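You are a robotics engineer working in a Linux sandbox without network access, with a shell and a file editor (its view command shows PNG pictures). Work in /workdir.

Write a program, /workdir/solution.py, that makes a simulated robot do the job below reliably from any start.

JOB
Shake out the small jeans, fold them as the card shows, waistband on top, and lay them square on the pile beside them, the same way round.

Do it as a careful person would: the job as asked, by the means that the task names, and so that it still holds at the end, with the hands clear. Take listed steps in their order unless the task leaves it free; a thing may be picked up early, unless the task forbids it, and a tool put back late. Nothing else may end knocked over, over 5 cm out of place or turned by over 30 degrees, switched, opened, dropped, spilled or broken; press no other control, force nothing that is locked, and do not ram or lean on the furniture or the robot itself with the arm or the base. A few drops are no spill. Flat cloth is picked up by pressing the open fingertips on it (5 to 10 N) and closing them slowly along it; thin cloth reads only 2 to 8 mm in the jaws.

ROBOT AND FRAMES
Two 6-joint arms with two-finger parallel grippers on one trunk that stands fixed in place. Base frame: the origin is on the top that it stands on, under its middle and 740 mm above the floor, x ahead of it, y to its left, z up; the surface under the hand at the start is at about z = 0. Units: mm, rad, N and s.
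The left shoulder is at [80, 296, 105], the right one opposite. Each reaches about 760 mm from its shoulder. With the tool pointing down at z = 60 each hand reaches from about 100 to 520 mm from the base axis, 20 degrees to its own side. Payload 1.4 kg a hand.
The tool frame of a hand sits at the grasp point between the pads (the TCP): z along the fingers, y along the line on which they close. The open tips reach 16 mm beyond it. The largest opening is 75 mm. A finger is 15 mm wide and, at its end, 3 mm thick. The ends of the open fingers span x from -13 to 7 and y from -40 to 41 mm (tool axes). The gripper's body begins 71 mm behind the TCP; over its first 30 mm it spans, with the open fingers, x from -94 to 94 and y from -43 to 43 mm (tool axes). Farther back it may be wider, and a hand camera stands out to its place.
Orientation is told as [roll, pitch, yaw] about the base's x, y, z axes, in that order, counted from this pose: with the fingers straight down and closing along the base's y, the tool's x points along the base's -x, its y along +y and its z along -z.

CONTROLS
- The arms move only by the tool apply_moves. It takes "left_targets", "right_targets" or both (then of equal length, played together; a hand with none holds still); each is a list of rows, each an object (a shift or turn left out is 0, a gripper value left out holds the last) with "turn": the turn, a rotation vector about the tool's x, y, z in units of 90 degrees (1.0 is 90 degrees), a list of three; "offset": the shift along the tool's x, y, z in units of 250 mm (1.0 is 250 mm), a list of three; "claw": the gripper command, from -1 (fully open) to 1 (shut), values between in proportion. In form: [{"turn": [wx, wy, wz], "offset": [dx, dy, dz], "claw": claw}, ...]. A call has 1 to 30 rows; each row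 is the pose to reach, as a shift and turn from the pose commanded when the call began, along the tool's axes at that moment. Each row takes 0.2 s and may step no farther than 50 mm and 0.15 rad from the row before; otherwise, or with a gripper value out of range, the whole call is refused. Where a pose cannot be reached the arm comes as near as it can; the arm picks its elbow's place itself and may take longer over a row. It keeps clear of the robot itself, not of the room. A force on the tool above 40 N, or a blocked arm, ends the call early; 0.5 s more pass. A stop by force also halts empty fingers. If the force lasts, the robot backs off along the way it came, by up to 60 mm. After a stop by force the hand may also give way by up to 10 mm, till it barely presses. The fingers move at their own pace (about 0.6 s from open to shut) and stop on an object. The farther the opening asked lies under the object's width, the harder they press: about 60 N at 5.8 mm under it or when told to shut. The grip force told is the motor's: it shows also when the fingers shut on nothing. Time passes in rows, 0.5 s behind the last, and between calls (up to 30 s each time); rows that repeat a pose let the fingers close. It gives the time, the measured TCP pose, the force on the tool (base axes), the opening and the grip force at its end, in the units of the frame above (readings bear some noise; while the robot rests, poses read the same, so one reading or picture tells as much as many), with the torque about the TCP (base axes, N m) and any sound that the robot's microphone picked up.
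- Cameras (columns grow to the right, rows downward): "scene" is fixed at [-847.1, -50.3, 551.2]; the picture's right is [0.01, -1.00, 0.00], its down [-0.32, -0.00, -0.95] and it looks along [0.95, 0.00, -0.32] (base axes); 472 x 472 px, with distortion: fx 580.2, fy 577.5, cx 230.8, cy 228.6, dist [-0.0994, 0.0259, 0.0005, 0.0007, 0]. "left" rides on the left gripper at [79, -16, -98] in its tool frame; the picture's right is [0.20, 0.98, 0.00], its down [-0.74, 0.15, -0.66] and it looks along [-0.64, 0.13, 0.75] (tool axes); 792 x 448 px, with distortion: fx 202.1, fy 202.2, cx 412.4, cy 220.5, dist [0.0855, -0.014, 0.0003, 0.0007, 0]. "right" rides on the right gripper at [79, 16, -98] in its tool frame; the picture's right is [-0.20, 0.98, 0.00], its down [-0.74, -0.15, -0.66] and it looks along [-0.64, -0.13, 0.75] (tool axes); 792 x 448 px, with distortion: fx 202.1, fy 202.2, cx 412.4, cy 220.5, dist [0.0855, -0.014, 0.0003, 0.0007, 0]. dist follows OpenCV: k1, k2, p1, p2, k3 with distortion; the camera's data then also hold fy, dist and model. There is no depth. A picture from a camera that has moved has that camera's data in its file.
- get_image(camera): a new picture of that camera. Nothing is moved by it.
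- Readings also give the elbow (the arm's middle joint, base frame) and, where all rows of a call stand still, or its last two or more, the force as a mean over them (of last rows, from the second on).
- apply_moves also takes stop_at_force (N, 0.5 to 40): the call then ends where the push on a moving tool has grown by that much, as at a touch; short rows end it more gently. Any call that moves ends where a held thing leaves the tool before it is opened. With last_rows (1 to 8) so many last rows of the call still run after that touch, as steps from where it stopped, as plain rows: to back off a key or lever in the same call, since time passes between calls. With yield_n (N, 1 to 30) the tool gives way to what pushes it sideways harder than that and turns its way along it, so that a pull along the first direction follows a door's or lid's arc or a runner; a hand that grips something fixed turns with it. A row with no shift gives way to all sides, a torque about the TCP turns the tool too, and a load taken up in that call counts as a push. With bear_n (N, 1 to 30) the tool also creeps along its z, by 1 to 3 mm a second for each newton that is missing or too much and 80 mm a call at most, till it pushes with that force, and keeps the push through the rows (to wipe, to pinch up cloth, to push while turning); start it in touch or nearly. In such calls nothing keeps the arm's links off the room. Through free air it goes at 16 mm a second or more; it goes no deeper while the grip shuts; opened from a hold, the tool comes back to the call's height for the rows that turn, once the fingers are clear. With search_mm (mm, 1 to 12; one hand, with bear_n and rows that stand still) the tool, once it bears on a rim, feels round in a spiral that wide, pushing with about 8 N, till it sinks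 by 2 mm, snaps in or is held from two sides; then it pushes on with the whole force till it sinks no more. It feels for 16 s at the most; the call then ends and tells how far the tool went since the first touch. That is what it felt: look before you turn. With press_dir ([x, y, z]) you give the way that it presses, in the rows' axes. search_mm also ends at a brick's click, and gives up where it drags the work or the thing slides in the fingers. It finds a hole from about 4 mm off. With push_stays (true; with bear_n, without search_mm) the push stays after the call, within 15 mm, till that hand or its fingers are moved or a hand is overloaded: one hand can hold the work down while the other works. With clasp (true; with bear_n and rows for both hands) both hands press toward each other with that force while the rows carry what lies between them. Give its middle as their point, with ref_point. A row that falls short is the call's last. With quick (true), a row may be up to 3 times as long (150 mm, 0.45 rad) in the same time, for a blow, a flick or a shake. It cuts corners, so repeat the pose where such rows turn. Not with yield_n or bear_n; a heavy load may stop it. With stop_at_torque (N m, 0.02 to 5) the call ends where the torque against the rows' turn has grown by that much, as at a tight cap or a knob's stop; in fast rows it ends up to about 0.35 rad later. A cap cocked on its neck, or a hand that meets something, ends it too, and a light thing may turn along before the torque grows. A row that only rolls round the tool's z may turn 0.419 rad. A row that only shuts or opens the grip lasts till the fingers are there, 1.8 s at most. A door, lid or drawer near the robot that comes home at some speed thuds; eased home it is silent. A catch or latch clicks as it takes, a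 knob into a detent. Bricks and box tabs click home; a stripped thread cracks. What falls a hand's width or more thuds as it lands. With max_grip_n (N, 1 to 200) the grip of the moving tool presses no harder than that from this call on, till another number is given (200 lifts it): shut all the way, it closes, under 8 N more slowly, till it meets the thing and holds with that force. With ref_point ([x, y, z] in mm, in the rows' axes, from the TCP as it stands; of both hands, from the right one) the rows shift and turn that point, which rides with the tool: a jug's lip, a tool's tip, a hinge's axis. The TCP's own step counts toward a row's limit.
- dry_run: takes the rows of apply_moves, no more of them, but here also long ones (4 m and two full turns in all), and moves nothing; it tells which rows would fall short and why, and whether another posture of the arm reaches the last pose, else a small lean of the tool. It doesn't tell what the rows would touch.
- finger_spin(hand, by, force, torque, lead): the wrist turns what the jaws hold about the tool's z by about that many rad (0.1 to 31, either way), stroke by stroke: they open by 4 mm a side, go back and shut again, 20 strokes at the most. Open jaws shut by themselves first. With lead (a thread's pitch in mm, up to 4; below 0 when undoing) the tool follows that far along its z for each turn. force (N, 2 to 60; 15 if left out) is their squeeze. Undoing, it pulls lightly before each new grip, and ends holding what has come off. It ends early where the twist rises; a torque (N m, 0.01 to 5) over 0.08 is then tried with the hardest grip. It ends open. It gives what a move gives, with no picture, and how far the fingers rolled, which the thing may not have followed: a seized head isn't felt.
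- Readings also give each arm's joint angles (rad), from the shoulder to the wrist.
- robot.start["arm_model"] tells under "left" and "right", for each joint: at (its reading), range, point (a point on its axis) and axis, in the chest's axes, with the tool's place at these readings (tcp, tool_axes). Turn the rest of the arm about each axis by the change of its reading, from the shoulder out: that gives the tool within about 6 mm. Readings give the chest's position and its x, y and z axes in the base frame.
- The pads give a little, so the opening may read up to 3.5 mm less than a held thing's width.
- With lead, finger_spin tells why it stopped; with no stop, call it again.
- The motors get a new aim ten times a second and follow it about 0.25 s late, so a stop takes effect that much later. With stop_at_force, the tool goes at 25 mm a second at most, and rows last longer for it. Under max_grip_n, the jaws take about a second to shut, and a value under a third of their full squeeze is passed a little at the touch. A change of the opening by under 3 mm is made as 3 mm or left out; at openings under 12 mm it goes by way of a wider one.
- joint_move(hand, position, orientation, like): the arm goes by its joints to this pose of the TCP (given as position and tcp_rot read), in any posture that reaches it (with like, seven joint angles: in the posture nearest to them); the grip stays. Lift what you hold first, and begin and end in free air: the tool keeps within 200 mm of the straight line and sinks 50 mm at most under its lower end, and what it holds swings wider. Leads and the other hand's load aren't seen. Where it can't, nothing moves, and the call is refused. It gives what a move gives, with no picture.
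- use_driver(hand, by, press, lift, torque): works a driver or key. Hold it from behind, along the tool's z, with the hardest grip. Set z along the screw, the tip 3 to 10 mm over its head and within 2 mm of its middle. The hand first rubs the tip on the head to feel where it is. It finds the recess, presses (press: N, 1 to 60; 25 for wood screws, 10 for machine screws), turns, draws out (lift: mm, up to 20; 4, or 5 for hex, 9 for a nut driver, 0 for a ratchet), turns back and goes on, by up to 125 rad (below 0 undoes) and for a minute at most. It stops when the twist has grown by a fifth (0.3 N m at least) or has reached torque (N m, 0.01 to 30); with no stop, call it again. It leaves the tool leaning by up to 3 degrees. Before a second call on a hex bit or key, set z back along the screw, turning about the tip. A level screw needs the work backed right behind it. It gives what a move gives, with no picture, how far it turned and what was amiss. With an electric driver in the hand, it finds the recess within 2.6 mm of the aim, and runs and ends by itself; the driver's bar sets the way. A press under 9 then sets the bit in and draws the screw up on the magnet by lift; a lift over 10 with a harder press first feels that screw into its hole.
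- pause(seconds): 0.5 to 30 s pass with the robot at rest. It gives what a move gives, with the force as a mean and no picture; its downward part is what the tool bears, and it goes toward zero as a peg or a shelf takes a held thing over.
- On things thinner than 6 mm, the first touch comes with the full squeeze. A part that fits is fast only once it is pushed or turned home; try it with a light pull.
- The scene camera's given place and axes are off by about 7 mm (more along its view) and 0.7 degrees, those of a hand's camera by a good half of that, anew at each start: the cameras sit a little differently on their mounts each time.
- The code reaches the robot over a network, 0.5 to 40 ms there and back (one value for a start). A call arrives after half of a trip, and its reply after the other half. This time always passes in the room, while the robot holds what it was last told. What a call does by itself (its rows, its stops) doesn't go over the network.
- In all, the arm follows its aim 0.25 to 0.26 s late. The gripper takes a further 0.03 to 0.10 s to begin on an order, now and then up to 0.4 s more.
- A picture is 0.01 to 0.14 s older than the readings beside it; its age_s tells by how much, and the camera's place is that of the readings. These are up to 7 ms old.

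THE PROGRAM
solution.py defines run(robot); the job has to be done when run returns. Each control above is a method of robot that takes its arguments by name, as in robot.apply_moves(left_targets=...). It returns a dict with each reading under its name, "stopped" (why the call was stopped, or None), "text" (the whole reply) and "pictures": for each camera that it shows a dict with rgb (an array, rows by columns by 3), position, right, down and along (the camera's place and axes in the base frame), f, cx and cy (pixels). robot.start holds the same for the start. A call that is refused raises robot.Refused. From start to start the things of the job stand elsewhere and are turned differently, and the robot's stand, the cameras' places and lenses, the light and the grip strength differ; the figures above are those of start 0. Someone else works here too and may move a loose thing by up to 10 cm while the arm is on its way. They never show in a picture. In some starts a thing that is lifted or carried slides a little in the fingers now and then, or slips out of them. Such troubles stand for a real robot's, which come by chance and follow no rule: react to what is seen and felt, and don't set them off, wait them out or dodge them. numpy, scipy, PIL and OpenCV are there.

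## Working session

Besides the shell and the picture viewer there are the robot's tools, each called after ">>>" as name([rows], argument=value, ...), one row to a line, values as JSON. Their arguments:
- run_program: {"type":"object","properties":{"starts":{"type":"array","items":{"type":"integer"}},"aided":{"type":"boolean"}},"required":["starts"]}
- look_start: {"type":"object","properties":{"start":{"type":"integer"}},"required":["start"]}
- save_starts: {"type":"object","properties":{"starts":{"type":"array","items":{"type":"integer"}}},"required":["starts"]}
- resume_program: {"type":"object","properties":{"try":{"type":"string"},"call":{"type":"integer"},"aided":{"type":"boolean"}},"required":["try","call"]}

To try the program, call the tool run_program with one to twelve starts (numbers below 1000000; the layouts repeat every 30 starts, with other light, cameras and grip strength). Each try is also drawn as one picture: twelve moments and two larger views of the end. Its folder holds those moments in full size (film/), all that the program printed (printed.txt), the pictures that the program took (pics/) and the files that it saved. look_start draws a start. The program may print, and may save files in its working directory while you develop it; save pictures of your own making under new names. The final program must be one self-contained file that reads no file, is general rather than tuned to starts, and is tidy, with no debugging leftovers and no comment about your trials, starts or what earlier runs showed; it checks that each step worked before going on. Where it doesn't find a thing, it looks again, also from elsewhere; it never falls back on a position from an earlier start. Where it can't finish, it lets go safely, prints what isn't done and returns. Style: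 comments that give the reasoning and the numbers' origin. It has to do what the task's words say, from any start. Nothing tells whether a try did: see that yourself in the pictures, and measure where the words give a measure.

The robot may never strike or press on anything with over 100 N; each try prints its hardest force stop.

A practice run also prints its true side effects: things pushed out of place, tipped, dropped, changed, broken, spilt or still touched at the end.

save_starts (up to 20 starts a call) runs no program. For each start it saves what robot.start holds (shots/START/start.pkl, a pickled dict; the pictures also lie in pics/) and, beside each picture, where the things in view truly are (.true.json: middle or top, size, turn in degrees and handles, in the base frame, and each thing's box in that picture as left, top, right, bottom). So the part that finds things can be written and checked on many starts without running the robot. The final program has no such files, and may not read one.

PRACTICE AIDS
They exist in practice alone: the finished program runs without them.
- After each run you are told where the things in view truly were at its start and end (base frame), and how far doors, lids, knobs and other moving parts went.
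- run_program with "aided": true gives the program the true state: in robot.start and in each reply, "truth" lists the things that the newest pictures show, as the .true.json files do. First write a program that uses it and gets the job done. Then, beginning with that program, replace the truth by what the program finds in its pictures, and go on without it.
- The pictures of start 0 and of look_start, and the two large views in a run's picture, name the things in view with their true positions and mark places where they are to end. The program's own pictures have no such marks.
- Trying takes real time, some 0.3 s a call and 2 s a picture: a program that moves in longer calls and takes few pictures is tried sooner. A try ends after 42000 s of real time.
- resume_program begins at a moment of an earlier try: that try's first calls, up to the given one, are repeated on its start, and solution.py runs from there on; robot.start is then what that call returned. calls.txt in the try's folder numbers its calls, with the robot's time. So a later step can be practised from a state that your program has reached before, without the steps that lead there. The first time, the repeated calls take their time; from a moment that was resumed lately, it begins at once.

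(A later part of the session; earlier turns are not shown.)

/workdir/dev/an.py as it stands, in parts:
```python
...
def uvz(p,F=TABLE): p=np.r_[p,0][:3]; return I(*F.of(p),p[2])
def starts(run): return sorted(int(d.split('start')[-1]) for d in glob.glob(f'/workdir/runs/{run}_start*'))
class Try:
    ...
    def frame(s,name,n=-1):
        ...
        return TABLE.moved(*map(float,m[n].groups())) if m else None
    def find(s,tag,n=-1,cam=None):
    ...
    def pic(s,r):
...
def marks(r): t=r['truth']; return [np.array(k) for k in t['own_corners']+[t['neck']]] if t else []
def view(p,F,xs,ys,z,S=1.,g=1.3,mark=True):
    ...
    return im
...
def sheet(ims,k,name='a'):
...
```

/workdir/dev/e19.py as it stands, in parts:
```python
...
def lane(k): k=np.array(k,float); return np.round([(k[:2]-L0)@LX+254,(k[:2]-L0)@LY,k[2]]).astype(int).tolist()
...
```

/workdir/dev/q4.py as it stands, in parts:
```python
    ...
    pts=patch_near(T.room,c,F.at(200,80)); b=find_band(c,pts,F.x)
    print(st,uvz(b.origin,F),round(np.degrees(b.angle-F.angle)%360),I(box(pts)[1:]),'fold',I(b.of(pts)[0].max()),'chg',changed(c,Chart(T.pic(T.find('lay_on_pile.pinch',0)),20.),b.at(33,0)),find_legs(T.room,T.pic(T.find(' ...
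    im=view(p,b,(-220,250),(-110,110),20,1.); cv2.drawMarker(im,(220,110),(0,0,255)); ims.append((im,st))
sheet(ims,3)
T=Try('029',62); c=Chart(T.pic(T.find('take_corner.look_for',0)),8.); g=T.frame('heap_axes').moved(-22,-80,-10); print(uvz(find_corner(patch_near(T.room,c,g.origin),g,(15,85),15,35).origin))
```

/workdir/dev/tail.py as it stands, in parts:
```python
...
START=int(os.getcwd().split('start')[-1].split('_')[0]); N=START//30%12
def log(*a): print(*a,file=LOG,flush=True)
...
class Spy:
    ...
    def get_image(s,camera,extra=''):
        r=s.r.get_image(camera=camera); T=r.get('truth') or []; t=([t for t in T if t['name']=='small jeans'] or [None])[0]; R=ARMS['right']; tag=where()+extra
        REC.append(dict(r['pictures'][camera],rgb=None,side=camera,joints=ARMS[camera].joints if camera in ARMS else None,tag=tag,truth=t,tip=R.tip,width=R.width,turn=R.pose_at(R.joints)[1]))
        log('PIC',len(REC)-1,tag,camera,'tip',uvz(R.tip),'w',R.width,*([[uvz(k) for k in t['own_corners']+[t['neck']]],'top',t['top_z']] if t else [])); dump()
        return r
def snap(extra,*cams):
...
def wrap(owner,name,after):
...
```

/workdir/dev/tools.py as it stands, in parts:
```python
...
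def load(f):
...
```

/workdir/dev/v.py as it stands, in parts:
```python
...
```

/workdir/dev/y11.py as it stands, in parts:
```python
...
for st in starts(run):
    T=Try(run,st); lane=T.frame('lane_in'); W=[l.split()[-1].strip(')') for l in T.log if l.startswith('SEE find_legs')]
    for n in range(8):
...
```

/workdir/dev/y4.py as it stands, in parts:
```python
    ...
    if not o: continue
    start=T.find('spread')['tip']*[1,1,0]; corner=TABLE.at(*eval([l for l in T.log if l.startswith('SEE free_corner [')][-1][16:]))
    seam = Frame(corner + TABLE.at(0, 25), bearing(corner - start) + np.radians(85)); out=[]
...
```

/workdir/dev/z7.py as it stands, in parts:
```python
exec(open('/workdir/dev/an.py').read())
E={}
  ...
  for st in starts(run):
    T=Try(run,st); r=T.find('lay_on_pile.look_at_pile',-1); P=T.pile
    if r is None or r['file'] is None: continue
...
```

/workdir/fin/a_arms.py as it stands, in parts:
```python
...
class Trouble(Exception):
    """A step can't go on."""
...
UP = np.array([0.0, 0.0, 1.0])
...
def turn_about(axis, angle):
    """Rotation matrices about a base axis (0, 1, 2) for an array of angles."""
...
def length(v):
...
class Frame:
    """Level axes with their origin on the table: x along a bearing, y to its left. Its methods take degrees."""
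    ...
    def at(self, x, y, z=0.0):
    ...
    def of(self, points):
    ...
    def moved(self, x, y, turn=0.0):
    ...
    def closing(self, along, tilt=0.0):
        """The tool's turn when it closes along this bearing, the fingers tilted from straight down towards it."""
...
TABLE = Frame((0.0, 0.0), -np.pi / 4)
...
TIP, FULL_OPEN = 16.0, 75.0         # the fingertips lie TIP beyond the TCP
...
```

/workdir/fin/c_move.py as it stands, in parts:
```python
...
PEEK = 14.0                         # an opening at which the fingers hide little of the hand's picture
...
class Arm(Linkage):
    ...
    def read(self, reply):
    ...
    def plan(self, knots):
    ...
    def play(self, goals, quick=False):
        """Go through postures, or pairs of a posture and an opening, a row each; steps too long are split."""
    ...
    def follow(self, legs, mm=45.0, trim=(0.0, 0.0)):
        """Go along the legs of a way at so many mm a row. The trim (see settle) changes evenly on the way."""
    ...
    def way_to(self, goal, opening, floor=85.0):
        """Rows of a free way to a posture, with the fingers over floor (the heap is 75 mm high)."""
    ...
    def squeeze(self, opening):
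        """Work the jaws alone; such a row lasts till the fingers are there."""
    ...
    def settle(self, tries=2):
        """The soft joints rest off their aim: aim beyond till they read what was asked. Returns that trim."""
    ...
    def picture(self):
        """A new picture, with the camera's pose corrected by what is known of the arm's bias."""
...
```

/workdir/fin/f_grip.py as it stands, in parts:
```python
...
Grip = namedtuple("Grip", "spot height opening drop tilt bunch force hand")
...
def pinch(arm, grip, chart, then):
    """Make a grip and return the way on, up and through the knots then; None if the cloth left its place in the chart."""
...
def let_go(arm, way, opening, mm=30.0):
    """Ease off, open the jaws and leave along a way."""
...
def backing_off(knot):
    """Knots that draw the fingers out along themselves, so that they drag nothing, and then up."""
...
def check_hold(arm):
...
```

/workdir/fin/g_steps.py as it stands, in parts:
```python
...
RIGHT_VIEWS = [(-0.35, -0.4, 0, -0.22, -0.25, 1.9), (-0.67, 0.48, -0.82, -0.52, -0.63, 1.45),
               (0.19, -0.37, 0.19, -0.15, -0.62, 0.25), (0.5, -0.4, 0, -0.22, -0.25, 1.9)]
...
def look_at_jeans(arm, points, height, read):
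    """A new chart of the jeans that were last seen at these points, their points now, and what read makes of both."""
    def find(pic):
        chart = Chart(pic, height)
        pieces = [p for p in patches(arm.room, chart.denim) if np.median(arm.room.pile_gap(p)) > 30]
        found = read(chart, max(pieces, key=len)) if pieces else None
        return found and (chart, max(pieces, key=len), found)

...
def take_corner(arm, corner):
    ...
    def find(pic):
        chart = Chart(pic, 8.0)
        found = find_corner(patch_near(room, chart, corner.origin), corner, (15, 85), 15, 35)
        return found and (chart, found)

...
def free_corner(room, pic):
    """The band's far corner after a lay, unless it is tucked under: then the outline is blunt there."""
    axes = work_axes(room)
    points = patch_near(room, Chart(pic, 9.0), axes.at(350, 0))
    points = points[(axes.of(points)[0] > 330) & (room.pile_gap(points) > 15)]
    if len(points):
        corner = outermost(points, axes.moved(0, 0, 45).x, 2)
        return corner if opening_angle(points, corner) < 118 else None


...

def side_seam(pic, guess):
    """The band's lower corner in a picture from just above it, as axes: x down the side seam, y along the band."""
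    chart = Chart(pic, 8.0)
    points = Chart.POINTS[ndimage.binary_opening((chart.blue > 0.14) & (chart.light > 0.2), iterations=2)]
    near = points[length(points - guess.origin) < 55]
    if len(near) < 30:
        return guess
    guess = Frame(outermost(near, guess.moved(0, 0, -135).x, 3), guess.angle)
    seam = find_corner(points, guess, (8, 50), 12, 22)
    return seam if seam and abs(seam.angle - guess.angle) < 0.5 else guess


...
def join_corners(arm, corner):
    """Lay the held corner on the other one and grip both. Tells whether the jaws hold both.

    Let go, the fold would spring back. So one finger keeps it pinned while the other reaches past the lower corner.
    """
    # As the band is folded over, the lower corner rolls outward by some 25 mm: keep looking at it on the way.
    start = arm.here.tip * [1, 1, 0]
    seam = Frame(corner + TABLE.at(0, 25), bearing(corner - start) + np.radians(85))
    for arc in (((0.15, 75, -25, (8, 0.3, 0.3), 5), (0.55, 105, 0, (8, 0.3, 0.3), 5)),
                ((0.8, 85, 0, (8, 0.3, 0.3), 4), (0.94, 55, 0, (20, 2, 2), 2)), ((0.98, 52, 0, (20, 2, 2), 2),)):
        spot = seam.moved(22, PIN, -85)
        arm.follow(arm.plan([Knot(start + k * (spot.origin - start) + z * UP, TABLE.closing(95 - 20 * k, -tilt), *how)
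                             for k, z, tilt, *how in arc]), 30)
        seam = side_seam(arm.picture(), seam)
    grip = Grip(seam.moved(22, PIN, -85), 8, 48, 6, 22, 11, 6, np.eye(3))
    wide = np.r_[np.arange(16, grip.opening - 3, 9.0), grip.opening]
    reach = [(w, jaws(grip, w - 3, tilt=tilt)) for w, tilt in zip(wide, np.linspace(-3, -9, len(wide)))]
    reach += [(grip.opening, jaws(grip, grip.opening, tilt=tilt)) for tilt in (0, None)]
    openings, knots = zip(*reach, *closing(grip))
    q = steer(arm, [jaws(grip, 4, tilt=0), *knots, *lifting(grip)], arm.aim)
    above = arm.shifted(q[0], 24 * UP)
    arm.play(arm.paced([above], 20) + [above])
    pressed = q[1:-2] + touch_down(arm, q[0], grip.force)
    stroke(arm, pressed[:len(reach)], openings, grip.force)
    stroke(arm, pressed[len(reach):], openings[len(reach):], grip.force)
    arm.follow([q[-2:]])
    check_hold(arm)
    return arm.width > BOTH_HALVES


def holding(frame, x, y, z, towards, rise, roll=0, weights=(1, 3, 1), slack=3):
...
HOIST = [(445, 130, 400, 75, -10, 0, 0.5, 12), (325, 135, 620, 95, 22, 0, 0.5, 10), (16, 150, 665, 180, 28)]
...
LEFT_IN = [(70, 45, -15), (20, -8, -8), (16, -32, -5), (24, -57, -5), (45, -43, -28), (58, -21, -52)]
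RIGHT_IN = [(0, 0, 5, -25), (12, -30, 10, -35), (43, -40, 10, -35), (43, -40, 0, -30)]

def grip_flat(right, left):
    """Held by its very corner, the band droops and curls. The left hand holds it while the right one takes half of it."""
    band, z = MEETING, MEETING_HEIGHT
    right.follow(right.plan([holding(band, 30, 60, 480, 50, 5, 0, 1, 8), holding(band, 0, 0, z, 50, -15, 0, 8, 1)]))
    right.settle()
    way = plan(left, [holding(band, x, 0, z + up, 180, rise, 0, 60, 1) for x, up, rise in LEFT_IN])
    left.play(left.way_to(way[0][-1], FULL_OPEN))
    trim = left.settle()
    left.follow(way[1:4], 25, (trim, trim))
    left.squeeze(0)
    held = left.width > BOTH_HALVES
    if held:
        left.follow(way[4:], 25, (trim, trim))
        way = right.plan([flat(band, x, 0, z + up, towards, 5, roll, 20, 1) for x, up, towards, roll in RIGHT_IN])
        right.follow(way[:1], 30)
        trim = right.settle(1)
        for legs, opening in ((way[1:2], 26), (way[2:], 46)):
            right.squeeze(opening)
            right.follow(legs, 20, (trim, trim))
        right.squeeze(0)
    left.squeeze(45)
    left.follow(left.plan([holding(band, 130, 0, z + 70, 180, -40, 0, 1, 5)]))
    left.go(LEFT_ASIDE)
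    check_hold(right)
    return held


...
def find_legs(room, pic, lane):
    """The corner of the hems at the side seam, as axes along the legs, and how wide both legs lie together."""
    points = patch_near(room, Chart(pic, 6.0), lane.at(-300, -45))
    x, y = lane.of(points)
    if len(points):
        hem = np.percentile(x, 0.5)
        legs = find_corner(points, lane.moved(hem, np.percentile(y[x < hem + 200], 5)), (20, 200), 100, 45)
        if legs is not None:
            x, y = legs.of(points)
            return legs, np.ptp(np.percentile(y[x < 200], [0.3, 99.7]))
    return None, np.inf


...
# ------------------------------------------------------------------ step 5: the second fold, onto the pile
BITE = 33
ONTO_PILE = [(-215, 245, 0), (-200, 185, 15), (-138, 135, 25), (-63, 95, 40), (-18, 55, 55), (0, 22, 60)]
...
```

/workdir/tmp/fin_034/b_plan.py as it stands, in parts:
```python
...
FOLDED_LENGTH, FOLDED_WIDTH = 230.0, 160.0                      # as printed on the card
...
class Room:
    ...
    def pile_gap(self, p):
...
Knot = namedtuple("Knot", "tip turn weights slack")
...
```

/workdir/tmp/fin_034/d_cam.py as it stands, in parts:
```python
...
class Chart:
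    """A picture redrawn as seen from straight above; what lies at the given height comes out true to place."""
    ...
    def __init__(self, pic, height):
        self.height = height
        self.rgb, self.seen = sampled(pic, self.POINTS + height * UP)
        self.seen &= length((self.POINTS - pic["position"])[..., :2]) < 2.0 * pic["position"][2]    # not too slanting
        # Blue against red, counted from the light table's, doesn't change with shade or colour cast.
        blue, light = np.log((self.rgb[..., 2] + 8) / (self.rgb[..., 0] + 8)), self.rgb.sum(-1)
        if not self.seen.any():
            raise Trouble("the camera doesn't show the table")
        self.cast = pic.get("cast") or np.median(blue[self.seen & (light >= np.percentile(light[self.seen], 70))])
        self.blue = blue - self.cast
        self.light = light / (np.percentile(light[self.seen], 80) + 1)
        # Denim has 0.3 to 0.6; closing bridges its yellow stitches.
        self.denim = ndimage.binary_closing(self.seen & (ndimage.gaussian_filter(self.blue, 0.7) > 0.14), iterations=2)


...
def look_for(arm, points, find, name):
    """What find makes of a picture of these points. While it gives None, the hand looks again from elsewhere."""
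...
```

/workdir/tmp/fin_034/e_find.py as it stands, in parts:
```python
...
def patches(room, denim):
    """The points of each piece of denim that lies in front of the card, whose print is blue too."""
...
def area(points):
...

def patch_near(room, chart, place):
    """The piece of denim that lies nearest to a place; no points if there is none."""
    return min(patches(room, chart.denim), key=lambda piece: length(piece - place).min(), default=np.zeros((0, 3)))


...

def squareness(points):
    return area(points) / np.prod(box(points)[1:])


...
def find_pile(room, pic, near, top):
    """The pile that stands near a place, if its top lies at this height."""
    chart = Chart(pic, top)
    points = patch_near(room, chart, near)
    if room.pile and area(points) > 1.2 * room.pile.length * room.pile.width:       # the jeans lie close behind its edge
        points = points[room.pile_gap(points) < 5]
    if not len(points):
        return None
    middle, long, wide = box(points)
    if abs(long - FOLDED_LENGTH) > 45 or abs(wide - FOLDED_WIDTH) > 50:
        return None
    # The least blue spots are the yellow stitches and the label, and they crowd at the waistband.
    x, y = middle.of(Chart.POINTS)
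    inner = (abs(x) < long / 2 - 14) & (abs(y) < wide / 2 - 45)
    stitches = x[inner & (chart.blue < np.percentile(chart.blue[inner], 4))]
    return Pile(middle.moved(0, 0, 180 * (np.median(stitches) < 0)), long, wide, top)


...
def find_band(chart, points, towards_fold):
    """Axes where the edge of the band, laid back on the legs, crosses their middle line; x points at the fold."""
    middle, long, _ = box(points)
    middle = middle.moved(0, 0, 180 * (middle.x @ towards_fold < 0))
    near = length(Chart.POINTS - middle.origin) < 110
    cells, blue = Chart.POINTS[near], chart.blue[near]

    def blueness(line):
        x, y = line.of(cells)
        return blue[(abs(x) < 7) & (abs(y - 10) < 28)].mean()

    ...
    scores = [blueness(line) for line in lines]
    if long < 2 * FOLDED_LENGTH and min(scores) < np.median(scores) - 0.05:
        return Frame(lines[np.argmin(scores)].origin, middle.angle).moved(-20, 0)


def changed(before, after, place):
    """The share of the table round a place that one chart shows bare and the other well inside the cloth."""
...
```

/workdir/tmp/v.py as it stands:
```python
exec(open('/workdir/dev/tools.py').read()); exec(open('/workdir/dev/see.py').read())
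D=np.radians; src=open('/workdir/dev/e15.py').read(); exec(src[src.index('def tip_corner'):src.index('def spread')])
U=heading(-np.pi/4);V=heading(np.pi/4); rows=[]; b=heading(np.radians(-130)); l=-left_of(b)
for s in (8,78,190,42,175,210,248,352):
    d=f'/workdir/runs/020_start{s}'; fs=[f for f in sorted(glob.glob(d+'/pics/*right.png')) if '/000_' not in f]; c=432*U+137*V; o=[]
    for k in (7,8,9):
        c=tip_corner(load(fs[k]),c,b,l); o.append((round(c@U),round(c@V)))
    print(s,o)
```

```bash
cd /workdir; python3 - <<'E'
import json,glob
import numpy as np
out={}
for L in range(30):
    f=glob.glob(f'shots/{L}/pics/*scene*.true.json')[0]
    T=json.load(open(f)); T=T if isinstance(T,list) else T.get('things',T)
    P=sorted([t for t in T if t['name'].startswith('folded')],key=lambda t:-t['centre'][2])
    print(L,[(round((t['centre'][0]-t['centre'][1])/2**.5),round((t['centre'][0]+t['centre'][1])/2**.5),t['centre'][2],t['yaw']) for t in P],P[0]['size'])
E
```

```text
0 [(639, 10, 64.0, -45.0), (634, 1, 39.0, -44.0), (640, 11, 13.0, -46.0)] [186.0, 241.0, 26.0]
1 [(689, 9, 64.0, -45.0), (684, 0, 39.0, -44.0), (690, 10, 13.0, -46.0)] [186.0, 241.0, 26.0]
2 [(689, 9, 64.0, -45.0), (684, 0, 39.0, -44.0), (690, 10, 13.0, -46.0)] [186.0, 241.0, 26.0]
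3 [(689, 9, 64.0, -45.0), (684, 0, 39.0, -44.0), (690, 10, 13.0, -46.0)] [186.0, 241.0, 26.0]
4 [(689, 9, 64.0, -45.0), (684, 0, 39.0, -44.0), (690, 10, 13.0, -46.0)] [186.0, 241.0, 26.0]
5 [(689, 9, 64.0, -45.0), (684, 0, 39.0, -44.0), (690, 10, 13.0, -46.0)] [186.0, 241.0, 26.0]
6 [(689, 9, 64.0, -45.0), (684, 0, 39.0, -44.0), (690, 10, 13.0, -46.0)] [186.0, 241.0, 26.0]
7 [(689, 9, 64.0, -45.0), (684, 0, 39.0, -44.0), (690, 10, 13.0, -46.0)] [186.0, 241.0, 26.0]
8 [(739, 9, 64.0, -45.0), (735, 1, 39.0, -44.0), (740, 11, 13.0, -46.0)] [186.0, 241.0, 26.0]
9 [(689, 9, 64.0, -45.0), (684, 0, 39.0, -44.0), (690, 10, 13.0, -46.0)] [186.0, 241.0, 26.0]
10 [(689, 9, 64.0, -45.0), (684, 0, 39.0, -44.0), (690, 10, 13.0, -46.0)] [186.0, 241.0, 26.0]
11 [(689, 9, 64.0, -45.0), (684, 0, 39.0, -44.0), (690, 10, 13.0, -46.0)] [186.0, 241.0, 26.0]
12 [(739, 9, 64.0, -45.0), (735, 1, 39.0, -44.0), (740, 11, 13.0, -46.0)] [186.0, 241.0, 26.0]
13 [(689, 9, 64.0, -45.0), (684, 0, 39.0, -44.0), (690, 10, 13.0, -46.0)] [186.0, 241.0, 26.0]
14 [(689, 9, 64.0, -45.0), (684, 0, 39.0, -44.0), (690, 10, 13.0, -46.0)] [186.0, 241.0, 26.0]
15 [(689, 9, 64.0, -45.0), (684, 0, 39.0, -44.0), (690, 10, 13.0, -46.0)] [186.0, 241.0, 26.0]
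16 [(689, 9, 64.0, -45.0), (684, 0, 39.0, -44.0), (690, 10, 13.0, -46.0)] [186.0, 241.0, 26.0]
17 [(689, 9, 64.0, -45.0), (684, 0, 39.0, -44.0), (690, 10, 13.0, -46.0)] [186.0, 241.0, 26.0]
18 [(689, 9, 64.0, -45.0), (684, 0, 39.0, -44.0), (690, 10, 13.0, -46.0)] [186.0, 241.0, 26.0]
19 [(689, 9, 64.0, -45.0), (684, 0, 39.0, -44.0), (690, 10, 13.0, -46.0)] [186.0, 241.0, 26.0]
20 [(739, 9, 64.0, -45.0), (735, 1, 39.0, -44.0), (740, 11, 13.0, -46.0)] [186.0, 241.0, 26.0]
21 [(689, 9, 64.0, -45.0), (684, 0, 39.0, -44.0), (690, 10, 13.0, -46.0)] [186.0, 241.0, 26.0]
22 [(689, 9, 64.0, -45.0), (684, 0, 39.0, -44.0), (690, 10, 13.0, -46.0)] [186.0, 241.0, 26.0]
23 [(689, 9, 64.0, -45.0), (684, 0, 39.0, -44.0), (690, 10, 13.0, -46.0)] [186.0, 241.0, 26.0]
24 [(689, 9, 64.0, -45.0), (684, 0, 39.0, -44.0), (690, 10, 13.0, -46.0)] [186.0, 241.0, 26.0]
25 [(689, 9, 64.0, -45.0), (684, 0, 39.0, -44.0), (690, 10, 13.0, -46.0)] [186.0, 241.0, 26.0]
26 [(689, 9, 64.0, -45.0), (684, 0, 39.0, -44.0), (690, 10, 13.0, -46.0)] [186.0, 241.0, 26.0]
27 [(689, 9, 64.0, -45.0), (684, 0, 39.0, -44.0), (690, 10, 13.0, -46.0)] [186.0, 241.0, 26.0]
28 [(689, 9, 64.0, -45.0), (684, 0, 39.0, -44.0), (690, 10, 13.0, -46.0)] [186.0, 241.0, 26.0]
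29 [(689, 9, 64.0, -45.0), (684, 0, 39.0, -44.0), (690, 10, 13.0, -46.0)] [186.0, 241.0, 26.0]
```

```bash
cd /workdir; cat > dev/z8.py <<'E'
exec(open('/workdir/dev/an.py').read())
ims=[]
for run in sys.argv[1:]:
  for st in starts(run):
    T=Try(run,st); r=T.find('take_corner.look_for',0); c=T.frame('find_corner',0)
    print(st,'corner err',uvz(c.origin-marks(r)[2])[:2],'shift',uvz(T.arms['right'].shift))
    r=T.find('lay_on_pile.look_at_pile',-1)
    if st in (83,105,352,261,27,200):
        im=view(T.pic(r),T.pile.moved(0,0,-90),(-130,130),(-150,150),64,1.); cv2.rectangle(im,(37,30),(223,270),(0,255,255),1); ims.append((im,st))
sheet(ims,6)
E
python3 dev/z8.py 036
```

```text
27 corner err [6, 0] shift [1, 2, -3]
32 corner err [5, -3] shift [-6, -10, -1]
83 corner err [7, -5] shift [10, -1, -5]
105 corner err [6, 1] shift [13, 2, -1]
134 corner err [4, -3] shift [1, -2, -3]
153 corner err [7, -1] shift [-5, -2, -3]
200 corner err [6, -3] shift [8, 5, -3]
210 corner err [5, -4] shift [-1, -10, -6]
261 corner err [7, -1] shift [-5, -7, -3]
282 corner err [3, 1] shift [-2, 3, -5]
305 corner err [6, 2] shift [3, 18, -10]
352 corner err [4, -5] shift [5, -12, 2]
```

View /workdir/tmp/a.png

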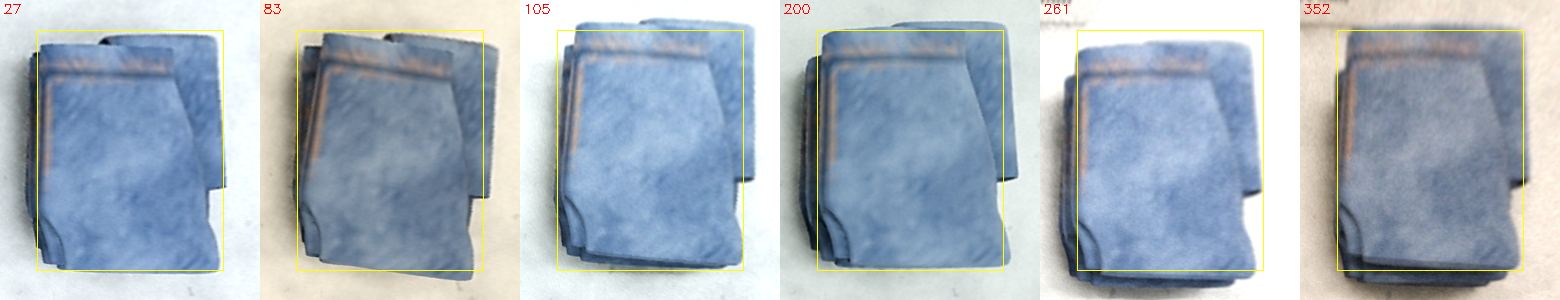

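```bash
cd /workdir; sed -e "s/T.find('lay_on_pile.look_at_pile',-1)/T.find('survey',1,'right')/" dev/z7.py > tmp/z7b.py; python3 tmp/z7b.py 036 035 | cut -c1-110; grep -h "move" runs/036_start83/log.txt | awk '{print $2,$3,$6,$11,$12,$13,$14,$15,$16,$17,$18,$19,$20,$21,$22}' | sed -n '20,60p'
```

```text
036   27 top 69 cam [7, 72, 444] |  -2  -1 @ 0 238 188 ( -2   0) |  -2  -2 @ 0 242 190 ( -4  -2) |  -2  -2 @ 0
036   32 top 69 cam [1, 70, 448] |  -2  -1 @ 0 234 184 ( -3  -2) |  -1  -3 @ 0 240 188 ( -6  -5) |  -1  -3 @ 0
036   83 top 69 cam [2, 64, 448] |   1  -3 @ 0 236 184 ( -1  -3) |   1  -4 @ 0 240 190 ( -4  -6) |   1  -4 @ 0
036  105 top 72 cam [8, 57, 453] |   0  -3 @ 0 234 184 ( -1  -4) |  -1  -5 @ 0 240 188 ( -5  -7) |  -1  -6 @ 0
036  134 top 69 cam [6, 65, 448] |  -2   1 @ 0 234 184 ( -3   0) |  -1  -1 @ 0 240 188 ( -7  -4) |  -1  -1 @ 0
036  153 top 69 cam [6, 71, 447] |  -3   0 @ 0 236 186 ( -4  -1) |  -3  -1 @ 0 240 188 ( -7  -4) |  -3  -1 @ 0
036  200 top 81 cam [14, 113, 434] |  -4  -2 @ 0 230 182 ( -1   0) |  -4  -7 @ 0 234 184 ( -4  -6) |  -5 -10 @
036  210 top 66 cam [-3, 12, 447] |  -2  -1 @ 0 236 184 ( -3  -2) |  -2  -2 @ 0 240 186 ( -6  -4) |  -1  -1 @ 
036  261 top 69 cam [0, 62, 452] |  -5  -1 @ 0 236 184 ( -5  -2) |  -4  -3 @ 0 242 188 ( -8  -5) |  -4  -3 @ 0
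036  282 top 69 cam [10, 116, 436] |  -4   2 @ 0 234 186 ( -4   0) |  -4  -3 @ 0 238 188 (-11  -8) |  -4  -3 @
036  305 top 66 cam [20, 59, 428] |  -7   1 @ 0 236 184 ( -7   1) |  -6   0 @-3 242 187 (-18  -4) |  -7   1 @-
036  352 top 69 cam [-5, 59, 457] |   0  -2 @ 0 234 182 ( -2  -3) |   0  -4 @ 0 238 186 ( -7  -7) |   0  -4 @ 
035   27 top 72 cam [7, 69, 444] |  -3  -2 @ 0 236 186 ( -3  -1) |  -3  -3 @ 0 240 188 ( -5  -3) |  -3  -4 @ 0
035   32 top 69 cam [1, 70, 448] |  -2  -1 @ 0 234 184 ( -3  -2) |  -1  -3 @ 0 240 188 ( -6  -5) |  -1  -3 @ 0
035   83 top 69 cam [2, 64, 448] |   1  -3 @ 0 236 184 ( -1  -3) |   1  -4 @ 0 240 190 ( -4  -6) |   1  -4 @ 0
035  105 top 72 cam [8, 57, 453] |   0  -3 @ 0 234 184 ( -1  -4) |  -1  -5 @ 0 240 188 ( -4  -7) |  -1  -5 @ 0
035  134 top 69 cam [5, 66, 448] |  -2  -1 @ 0 234 184 ( -3  -2) |  -2  -3 @ 0 242 188 ( -8  -6) |  -2  -3 @ 0
035  153 top 69 cam [5, 71, 448] |  -3  -1 @ 0 236 184 ( -3  -2) |  -3  -2 @ 0 240 190 ( -8  -6) |  -3  -2 @ 0
035  200 top 72 cam [16, 112, 435] |  -5  -5 @ 0 236 188 ( -1  -2) |  -5  -9 @ 0 240 188 ( -5  -8) |  -5 -10 @
035  210 top 66 cam [-3, 11, 447] |  -2   0 @ 0 236 182 ( -3   0) |  -2   0 @ 0 240 186 ( -6  -3) |  -3   0 @ 
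035  261 top 69 cam [0, 59, 451] |  -4  -1 @ 0 234 184 ( -5  -2) |  -5  -3 @ 0 240 188 ( -8  -5) |  -5  -3 @ 0
035  282 top 69 cam [9, 113, 438] |  -4   1 @ 0 234 184 ( -5   0) |  -4  -3 @-1 240 186 (-12  -8) |  -4  -3 @-
035  305 top 69 cam [21, 56, 427] |  -8   2 @ 0 234 182 (-12  -3) |  -8   0 @ 0 238 186 (-18  -4) |  -8   0 @ 
035  352 top 69 cam [-5, 59, 457] |   0  -2 @ 0 234 182 ( -2  -3) |   0  -4 @ 0 238 186 ( -7  -7) |   0  -4 @ 
a [ -2.8  -0.8  -0.  234.8 184.2  -3.3  -1.6] [2.3 1.7 0.  1.5 1.6 2.4 1.3]
b [ -2.6  -2.8  -0.2 239.8 187.6  -7.3  -5.6] [2.1 2.1 0.6 1.7 1.5 3.9 1.7]
c [ -2.7  -3.   -0.1 240.2 188.1  -7.3  -5.8] [2.3 2.6 0.4 1.9 1.7 3.9 1.9]
take_corner.look_for r 62.1 tip [295, 181, 140] err [0, -1, -1] F [-1, 0, 0]
take_corner.pinch r 65.9 tip [318, 83, 88] err [0, 0, 0] F [-1, 0, 0]
take_corner.pinch r 67.1 tip [319, 85, 28] err [1, 2, 3] F [0, 0, 0]
take_corner.touch_down r 68.1 tip [317, 83, 24] err [0, 1, 1] F [0, 0, 0]
take_corner.touch_down r 69.2 tip [317, 82, 2] err [-2, 3, 8] F [0, -1, 7]
take_corner.stroke r 71.1 tip [307, 93, 2] err [0, 5, 11] F [1, -2, 10]
take_corner r 74.9 tip [136, 98, 645] err [-4, 13, -25] F [0, 0, -5]
spread.shake r 77.6 tip [139, 95, 656] err [-1, 10, -14] F [0, 0, -1]
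spread r 82.6 tip [517, 128, 231] err [-3, -2, -4] F [-1, 0, 0]
spread r 85.6 tip [472, -169, 36] err [2, 1, 1] F [0, 1, 0]
join_corners r 87.6 tip [489, -51, 100] err [0, -3, -5] F [0, -1, -1]
join_corners r 89.5 tip [522, 45, 55] err [-1, -5, 0] F [-2, 1, 0]
join_corners r 90.8 tip [543, 87, 52] err [0, -3, 0] F [-2, 0, -1]
join_corners r 93.2 tip [589, 101, 29] err [-8, -5, -3] F [-2, 0, 0]
join_corners.touch_down r 94.1 tip [591, 102, 29] err [-12, -8, -6] F [-2, 0, 0]
join_corners.touch_down r 95.1 tip [594, 106, 30] err [-14, -8, -8] F [-2, 0, -1]
join_corners.touch_down r 96.2 tip [596, 110, 12] err [3, 7, 18] F [-1, 3, 6]
join_corners.stroke r 98.2 tip [597, 126, 6] err [5, 0, 20] F [0, 1, 6]
join_corners.stroke r 100.3 tip [598, 116, 6] err [1, -2, 19] F [-1, 1, 4]
join_corners r 101.3 tip [595, 109, 51] err [-2, 0, 0] F [-4, -1, 0]
halve r 106.5 tip [139, 95, 646] err [-1, 10, -24] F [0, -1, -6]
spread.shake r 109.2 tip [139, 91, 654] err [-1, 6, -16] F [-1, 1, -4]
spread r 114.3 tip [480, 131, 200] err [0, -4, 0] F [1, 0, 0]
spread r 117.3 tip [468, -169, 37] err [-2, 1, 2] F [0, 2, -1]
halve r 122.4 tip [140, 96, 648] err [0, 11, -22] F [0, 0, -1]
spread.shake r 125.2 tip [140, 94, 654] err [0, 9, -16] F [-1, 1, -3]
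spread r 130.1 tip [516, 128, 232] err [-4, -2, -3] F [-2, 1, -2]
spread r 133.1 tip [471, -171, 35] err [1, -1, 0] F [0, 0, 1]
halve r 138.1 tip [138, 96, 648] err [-2, 11, -22] F [0, 0, -4]
spread.shake r 140.9 tip [140, 93, 657] err [0, 8, -13] F [0, 0, -4]
spread r 145.9 tip [480, 132, 196] err [0, -3, -4] F [-1, -1, 0]
spread r 148.9 tip [471, -168, 35] err [1, 2, 0] F [0, 2, 0]
halve r 154.0 tip [139, 95, 646] err [-1, 10, -24] F [0, 0, 0]
spread.shake r 156.7 tip [135, 91, 652] err [-5, 6, -18] F [0, 0, -4]
spread r 161.6 tip [514, 129, 232] err [-6, -1, -3] F [-2, 1, -2]
spread r 164.6 tip [472, -169, 36] err [2, 1, 1] F [0, 0, 0]
join_corners r 167.4 tip [654, -36, 104] err [-8, -3, -1] F [-4, 4, -2]
join_corners r 169.9 tip [840, 38, 66] err [-10, 3, 11] F [1, -1, 3]
join_corners r 171.4 tip [904, 59, 54] err [-12, 6, 2] F [-6, 4, 1]
join_corners r 175.0 tip [947, 28, 11] err [4, 15, 31] F [-2, 3, 4]
join_corners.touch_down r 175.9 tip [951, 24, 9] err [14, 24, 55] F [-4, 3, 5]
```

```bash
cd /workdir
for r in 034 036; do for d in runs/${r}_start*; do echo -n "$d: "; grep -h "^SEE opening_angle\|^SEE free_corner\|^HELD join\|^HELD take\|^HELD lay\|^HELD peel\|SEE find_legs" $d/log.txt | sed 's/SEE opening_angle/a/; s/SEE free_corner//; s/HELD //; s/.stroke//; s/SEE find_legs/legs/; s/join_corners/J/; s/take_corner.pinch/T/; s/lay_on_pile.pinch/P/; s/, 0\]/]/' | tr '\n' ' '; echo; done; done
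```

```text
runs/034_start105: peel.pinch 8.3 T 4.8 a 94.5  [514, 45] J 47.4 J 5.4 legs (F[106, 98]@-11 118) legs (F[102, 113]@-15 115) P 2.6 P 13.4 
runs/034_start134: peel.pinch 5.0 T 4.6 a 84.3  [534, 27] J 48.2 J 6.6 legs (F[99, 57]@-8 124) legs (F[109, 44]@-7 131) P 8.6 P 11.6 
runs/034_start153: peel.pinch 6.2 T 3.2 a 88  [513, 36] J 48.2 J 7.2 legs (F[113, 85]@-13 137) legs (None inf) legs (None inf) legs (None inf) legs (None inf) 
runs/034_start200: peel.pinch 8.4 T 4.0 a 87.8  [514, 37] J 48.4 J 7.1 legs (F[103, 41]@-3 145) legs (F[113, 44]@-5 151) legs (F[122, 36]@-3 152) P 7.1 P 10.2 
runs/034_start210: peel.pinch 4.9 T 3.1 a 90.6  [462, 35] J 47.7 J 6.6 
runs/034_start261: peel.pinch 5.2 T 3.0 a 87.5  [538, 21] J 48.2 J 4.8 legs (F[133, 64]@-8 147) legs (F[95, 77]@-12 125) P 10.5 
runs/034_start27: peel.pinch 5.1 T 2.7 a 93.4  [529, 39] J 48.4 J 7.4 legs (F[99, 89]@-14 135) legs (F[96, 74]@-11 144) P 2.7 P 10.9 
runs/034_start282: peel.pinch 4.9 T 3.2 a 90.1  [506, 35] J 48.2 J 7.3 legs (F[107, 78]@-7 153) legs (F[107, 65]@-4 157) legs (F[103, 68]@-5 154) P 7.0 P 12.2 
runs/034_start305: peel.pinch 5.0 T 4.7 a 107  [503, 40] J 48.4 J 8.7 legs (F[123, 82]@-10 117) legs (F[118, 78]@-9 127) P 7.8 P 13.9 
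runs/034_start32: peel.pinch 4.8 T 2.9 a 107  [504, 23] J 48.0 J 6.7 legs (F[112, 63]@-6 132) legs (F[126, 51]@-4 132) P 11.2 
runs/034_start352: peel.pinch 4.8 T 3.2 a 84.2  [508, 39] J 47.6 J 7.6 legs (F[89, 65]@-9 116) legs (F[98, 55]@-7 134) P 6.8 P 13.2 
runs/034_start83: peel.pinch 8.4 T 4.4 a 90.8  [516, 31] J 48.4 J 8.4 legs (F[128, 44]@-8 165) legs (F[109, 102]@-16 126) P 13.0 
runs/036_start105: peel.pinch 6.1 T 2.9 a 99.5  [500, 33] J 48.3 J 8.3 legs (F[91, 33]@-13 124) P 11.5 
runs/036_start134: peel.pinch 5.0 T 3.6 a 96.4  [498, 30] J 47.5 J 5.9 legs (F[102, 64]@-11 124) P 11.6 
runs/036_start153: peel.pinch 7.8 T 2.8 a 97.4  [502, 26] J 47.6 J 8.6 legs (F[103, 66]@-13 117) P 3.6 P 9.0 P 10.0 
runs/036_start200: peel.pinch 5.6 T 4.0 a 93.6  [521, 46] J 48.4 J 6.8 legs (F[101, 88]@-15 128) P 9.0 P 9.6 
runs/036_start210: peel.pinch 5.0 T 2.9 a 99  [450, 35] J 47.7 J 5.3 legs (F[109, 46]@-6 178) legs (F[105, 51]@-5 161) legs (F[98, 61]@-6 149) P 8.5 P 11.1 
runs/036_start261: peel.pinch 5.2 T 3.0 a 105  [473, 26] J 48.5 J 5.0 legs (F[126, 46]@-14 165) legs (F[104, 37]@-13 168) legs (F[127, 29]@-9 165) legs (F[115, 31]@-9 162) legs (F[134, 30]@-10 160) P 2.5 P 12.5 
runs/036_start27: peel.pinch 5.1 T 2.7 a 99.9  [503, 29] J 48.4 J 7.4 legs (F[121, 55]@-11 153) legs (F[94, 64]@-14 155) legs (F[101, 60]@-13 159) legs (F[117, 63]@-14 164) legs (F[83, 62]@-15 167) P 9.8 
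runs/036_start282: peel.pinch 5.0 T 3.0 a 98  [501, 38] J 48.2 J 5.9 legs (F[104, 55]@-8 125) P 10.9 
runs/036_start305: peel.pinch 6.5 T 3.1 a 112  [492, 21] J 48.4 J 6.8 legs (F[101, 47]@-8 113) P 11.5 
runs/036_start32: peel.pinch 5.4 T 2.9 a 95.2  [482, 30] J 47.7 J 4.8 legs (F[121, 56]@-8 131) P 9.0 P 10.2 
runs/036_start352: peel.pinch 5.2 T 2.8 a 91.1  [507, 36] J 48.0 J 5.2 legs (F[95, 54]@-13 122) P 11.2 
runs/036_start83: peel.pinch 5.3 T 4.6 a 97.8  [531, 37] J 48.2 J 3.3 a 119  None a 134  None a 121  None a 87.5  [845, 41] J 46.6 J 2.2 a 62.7  [503, -14] J 47.5 J 8.6 legs (F[102, 59]@-3 127) P 12.8 
```

```bash
cd /workdir; python3 dev/v.py 036 "spread:0:left,join_corners:0:right,join_corners:1:right,spread:1:left,spread:2:left,spread:3:left,spread:4:left,spread:5:left" T 200,800,-220,260,9 0.62 4 83
```

```text
(no output)
```

View /workdir/tmp/a.png

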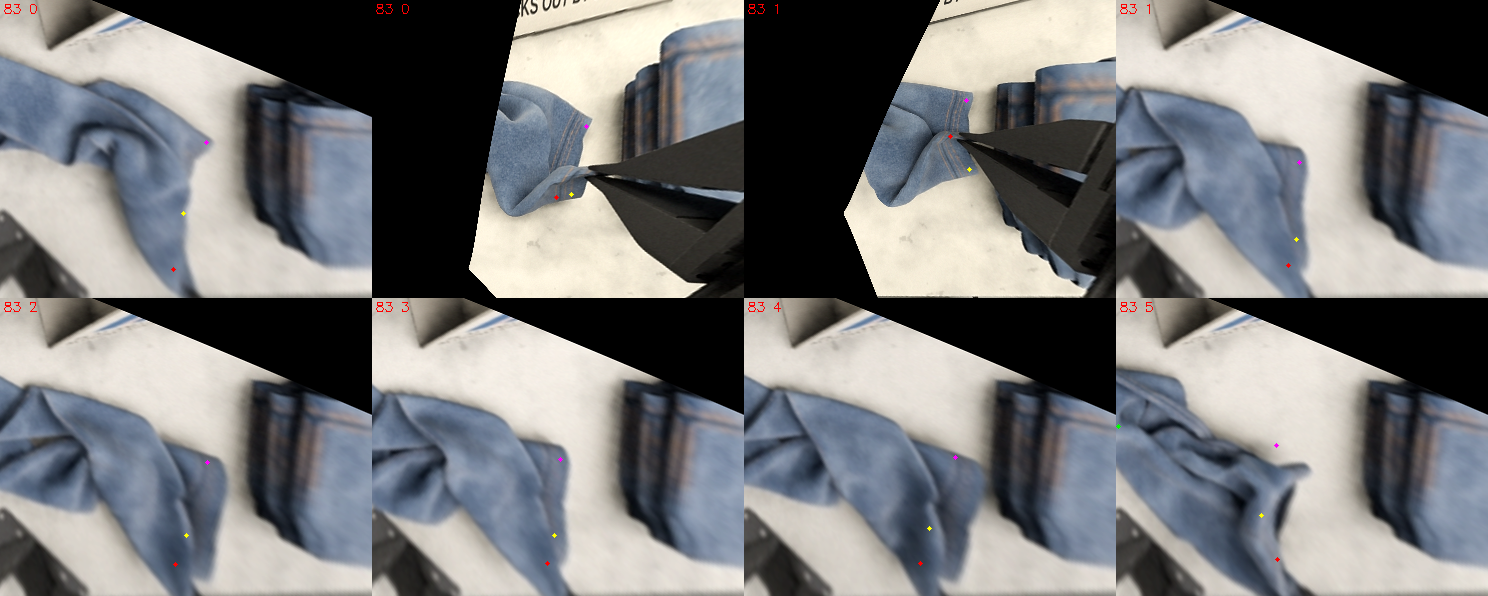

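```bash
cd /workdir; cp -r fin tmp/fin_036; python3 - <<'E'
import re
def sub(f,a,b):
    s=open(f).read(); assert s.count(a)==1,(f,a,s.count(a)); open(f,'w').write(s.replace(a,b))
sub('fin/d_cam.py','        self.height = height\n','        self.height, self.eye = height, pic["position"]\n')
f='fin/e_find.py'
sub(f,'''def patch_near(room, chart, place):
    """The piece of denim that lies nearest to a place; no points if there is none."""
    return min(patches(room, chart.denim), key=lambda piece: length(piece - place).min(), default=np.zeros((0, 3)))
''','''def nearest(pieces, place):
    """The piece that lies nearest to a place; no points if there is none."""
    return min(pieces, key=lambda piece: length(piece - place).min(), default=np.zeros((0, 3)))


def off_pile(room, chart):
    """Where a chart doesn't show the pile, which, seen at a slant, hides more of the table than it stands on."""
    sights = (Chart.POINTS + chart.height * UP - chart.eye) / (chart.eye[2] - chart.height)
    return np.all([room.pile_gap(chart.eye + sights * (chart.eye[2] - z)) > 12
                   for z in np.linspace(0, room.pile.top, 4)], 0)


def loose_cloth(room, chart):
    return patches(room, chart.denim & off_pile(room, chart))
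''')
sub(f,'''    chart = Chart(pic, top)
    points = patch_near(room, chart, near)
''','''    # What is denim both at the height of its top and of its foot is its plan, without the sides that the picture shows.
    chart = Chart(pic, top - 8)
    points = nearest(patches(room, chart.denim & Chart(pic, 8.0).denim), near)
''')
sub(f,'''    if long < 2 * FOLDED_LENGTH and min(scores) < np.median(scores) - 0.05:
        return Frame(lines[np.argmin(scores)].origin, middle.angle).moved(-20, 0)
''','''    if long < 2 * FOLDED_LENGTH and min(scores) < np.median(scores) - 0.05:
        edge = Frame(lines[np.argmin(scores)].origin, middle.angle).moved(-20, 0)
        middle, long, _ = outline(points[edge.of(points)[0] > 0], edge)
        return middle.moved(middle.of(edge.origin)[0], 0)
''')
sub(f,'''def squareness(points):''','''def outline(points, along):
    """Like box, for a packet that lies roughly along some axes; its middle line, not one edge, sets the direction."""
    x, y = along.of(points)
    marks = np.linspace(x.min() + 30, x.max() - 30, 12)
    middles = [np.percentile(y[abs(x - mark) < 4], [1, 99]).mean() for mark in marks]
    along = along.moved(0, 0, np.degrees(np.arctan(np.polyfit(marks, middles, 1)[0])))
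    xs, ys = (np.percentile(v, [0.2, 99.8]) for v in along.of(points))
    return along.moved(xs.mean(), ys.mean()), np.ptp(xs), np.ptp(ys)


def squareness(points):''')
f='fin/g_steps.py'
sub(f,'[p for p in patches(arm.room, chart.denim) if np.median(arm.room.pile_gap(p)) > 30]','loose_cloth(arm.room, chart)')
sub(f,'patch_near(room, chart, corner.origin)','nearest(loose_cloth(room, chart), corner.origin)')
sub(f,'''    points = patch_near(room, Chart(pic, 9.0), axes.at(350, 0))
    points = points[(axes.of(points)[0] > 330) & (room.pile_gap(points) > 15)]''','''    points = nearest(loose_cloth(room, Chart(pic, 9.0)), axes.at(350, 0))
    points = points[abs(axes.of(points)[0] - 460) < 130]''')
sub(f,'def side_seam(pic, guess):','def side_seam(room, pic, guess):')
sub(f,'ndimage.binary_opening((chart.blue > 0.14) & (chart.light > 0.2), iterations=2)]','ndimage.binary_opening((chart.blue > 0.14) & (chart.light > 0.2), iterations=2) & off_pile(room, chart)]')
sub(f,'side_seam(arm.picture(), seam)','side_seam(arm.room, arm.picture(), seam)')
sub(f,'patch_near(room, Chart(pic, 6.0), lane.at(-300, -45))','nearest(loose_cloth(room, Chart(pic, 6.0)), lane.at(-300, -45))')
sub(f,'RIGHT_IN = [(0, 0, 5, -25), (12, -30, 10, -35), (43, -40, 10, -35), (43, -40, 0, -30)]',
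'''RIGHT_IN = [(0, 0, 5, -25), (14, -28, 20, -12), (43, -40, 20, -12), (43, -20, 5, -45)]
TO_MEETING = [(52, 106, 480, 177, 5)]''')
sub(f,'[holding(band, 30, 60, 480, 50, 5, 0, 1, 8), holding(band, 0, 0, z, 50, -15, 0, 8, 1)]','[holding(TABLE, *k, 0, 1, 8) for k in TO_MEETING] + [holding(band, 0, 0, z, 50, -15, 0, 8, 1)]')
sub(f,'''        for legs, opening in ((way[1:2], 26), (way[2:], 46)):
            right.squeeze(opening)
            right.follow(legs, 20, (trim, trim))
        right.squeeze(0)
    left.squeeze(45)
    left.follow(left.plan([holding(band, 130, 0, z + 70, 180, -40, 0, 1, 5)]))
''','''        right.squeeze(FULL_OPEN)
        right.follow(way[1:3], 20, (trim, trim))
        right.squeeze(0)
    left.squeeze(45)
    left.follow(left.plan([holding(band, 130, 0, z + 70, 180, -40, 0, 1, 5)]))
    if held:
        right.follow(way[3:])
''')
a=open(f).read(); i=a.index('BITE = 33')
a=a[:i]+'''BITE = 35
ONTO_PILE = [(-215, 1, 245, 0), (-200, 1, 185, 15), (-138, 0.7, 135, 25), (-63, 0.3, 95, 40), (-18, 0.1, 55, 55), (0, 0, 22, 60)]


def over_pile(arm):
    """A picture from above the pile. The calibration has seen this posture, so it is truer than any other."""
    arm.play(arm.way_to(RIGHT_VIEWS[1], PEEK, 140.0))
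    return arm.picture()


def look_at_pile(arm):
    def find(pic):
        return find_pile(arm.room, pic, pile.middle.origin, pile.top)

    pile = arm.room.pile
    return find(over_pile(arm)) or look_for(arm, pile.middle.area((-150, 150), (-125, 125), pile.top), find, "the pile")


def lay_on_pile(arm, legs):
    """Pinch the band with the legs under it, and lay the packet on the pile, fold first; the hems tuck under."""
    room = arm.room
    pile = room.pile = look_at_pile(arm)
    points = legs.area((0, 420), (0, 170), 0)
    for bite in (BITE, BITE + 5, BITE + 10):
        chart, points, band = look_at_jeans(arm, points, 20.0, lambda chart, points: find_band(chart, points, legs.x))
        spot = band.moved(bite, 0, 180)
        # The hand must lean to reach the pile, but within 30 cm of the arm's base its camera would then meet that.
        leaning = np.interp(length(spot.origin - arm.base), (260, 300), (20, 40))
        lean, swing = turn_about(1, -np.radians(leaning)), 0.75 * (44 - leaning)
        end = pile.middle.moved((band.of(points)[0].max() - bite) / 2 + 12, 3)
        turn = (np.degrees(end.angle - spot.angle) + 180) % 360 - 180
        knots = [Knot(spot.at(x, 0, z), spot.closing(k * turn, -tilt) @ lean, weights, 6) for x, z, k, tilt, weights in
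                 ((-47, 130, 0, 20, (1, 4, 1)), (-142, 225, 0.15, 0, (1, 4, 1)), (-222, 325, 0.5, 0, (0.3, 2, 0.3)))]
        knots += [Knot(end.at(x, k * swing, pile.top + 8 + z), end.closing(0, -tilt) @ lean,
                       *(((1, 4, 1), 2) if z > 60 else (3, 1.5))) for x, k, z, tilt in ONTO_PILE]
        way = pinch(arm, Grip(spot, 20, FULL_OPEN, 12, 15, 22, 9, lean), chart, knots + backing_off(knots[-1]))
        if way is not None and arm.width > 9.5:
            arm.follow(way[:6], 32)
            check_hold(arm)
            trim = arm.settle(1)
            arm.follow(way[6:-3], 24, (trim, 0.3 * trim))
            return let_go(arm, way[-3:], 42, 25)
        if way is not None:
            let_go(arm, way[:2], 60)
    raise Trouble("the folded jeans could not be gripped")


'''+a[a.index('PATS = '):]
open(f,'w').write(a)
E
cat > dev/x10.py <<'E'


wrap(Arm,'squeeze',lambda r,a,w:(log('SQ',a.side,w,a.width),snap('sq','left','right'))[3:] or None)
wrap(G,'shake',lambda r,a:snap('hang','right'))
H=0 if START in (27,200,261,83,134,305) else 2; log('PAR H',H)
if H==2:
    HOIST[-1]=(16,150,665,140,28); TO_MEETING[:]=[(30,150,600,140,20),(150,140,530,140,10),(250,130,400,140,-5),(200,120,320,155,-15)]
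def look_end():
    over_pile(ARMS['right']); log('END',REC[-1]['truth'])
def after_run():
    look_end()
E
python3 - <<'E'
f='/workdir/dev/tail.py'; s=open(f).read()
s=s.replace("truth=t,tip=R.tip","truth=t,pile=[k for k in T if k['name'].startswith('folded')],tip=R.tip"); open(f,'w').write(s)
E
cat dev/fake.py
```

```text
# kinematic stand-in for the robot: checks that the program runs, no cloth
import sys,os,pickle,json,runpy,time,numpy as np
st=int(sys.argv[1]); d=f'/workdir/tmp/fake_start{st}'; os.makedirs(d,exist_ok=True); os.chdir(d)
G={'__name__':'solution'}; src=open('/workdir/solution.py').read().split('# ====')
exec(compile(src[0],'/workdir/solution.py','exec'),G); exec(open('/workdir/dev/fakesee.py').read(),G); exec(compile('\n'*src[0].count('\n')+'#'+src[1],'/workdir/solution.py','exec'),G)
OLD=runpy.run_path('/workdir/dev/base_v1.py')
class Fake:
    class Refused(Exception): pass
    def __init__(s):
        s.start=pickle.load(open(f'/workdir/shots/{st%30}/start.pkl','rb')); T={}
        for c in('scene','left','right'):
            for t in json.load(open(f'/workdir/shots/{st%30}/pics/000_{c}.true.json'))['things']: T[t['name'],t['centre'][2]]=t
        s.start['truth']=list(T.values()); s.s=dict(s.start)
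    def apply_moves(s,quick=False,**k):
        s.s=dict(s.s); txt=''
        for side in('left','right'):
            rows=k.get(side+'_targets')
            if not rows: continue
            p0=np.array(s.s[side+'_position']); R0=G['rpy'](*s.s[side+'_tcp_rot'])
            pp,RR=p0,R0; assert len(rows)<=30
            for i,r in enumerate(rows):
                p=p0+R0@np.array(r['offset'])*250; R=R0@G['rotmat'](np.array(r['turn'])*np.pi/2); q,m=OLD['ik'](side,p,R)
                if m<-0.02: txt+=f' reach {side} {i} {m:.2f}'
                k3=3 if quick else 1
                assert np.linalg.norm(p-pp)<=50*k3 and np.linalg.norm(G['rotvec'](RR.T@R))<=.15*k3,(i,np.linalg.norm(p-pp),np.linalg.norm(G['rotvec'](RR.T@R)))
                pp,RR=p,R
            g=1 if side=='right' else -1
            s.s[side+'_position']=p; s.s[side+'_tcp_rot']=G['Rotation'].from_matrix(R@G['TOOL_DOWN']).as_euler('xyz')
            s.s[side+'_joint angles']=[g*q[0],q[1],0,q[2]+np.pi/2,q[3]+np.pi/2,g*q[4]+np.pi/2,g*q[5]]; s.s[side+'_gripper_width']=max(G['fake_width'](),round(37.5*(1-r['claw'])))
            n=len(rows)
        s.s['t']=round(s.s['t']+n*.2+.5,1); s.s['text']=txt; return s.s
    def get_image(s,camera): return {'pictures':{camera:s.start['pictures'][camera]},'truth':s.start['truth']}
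    def pause(s,seconds): return s.s
G['run'](Fake())
```

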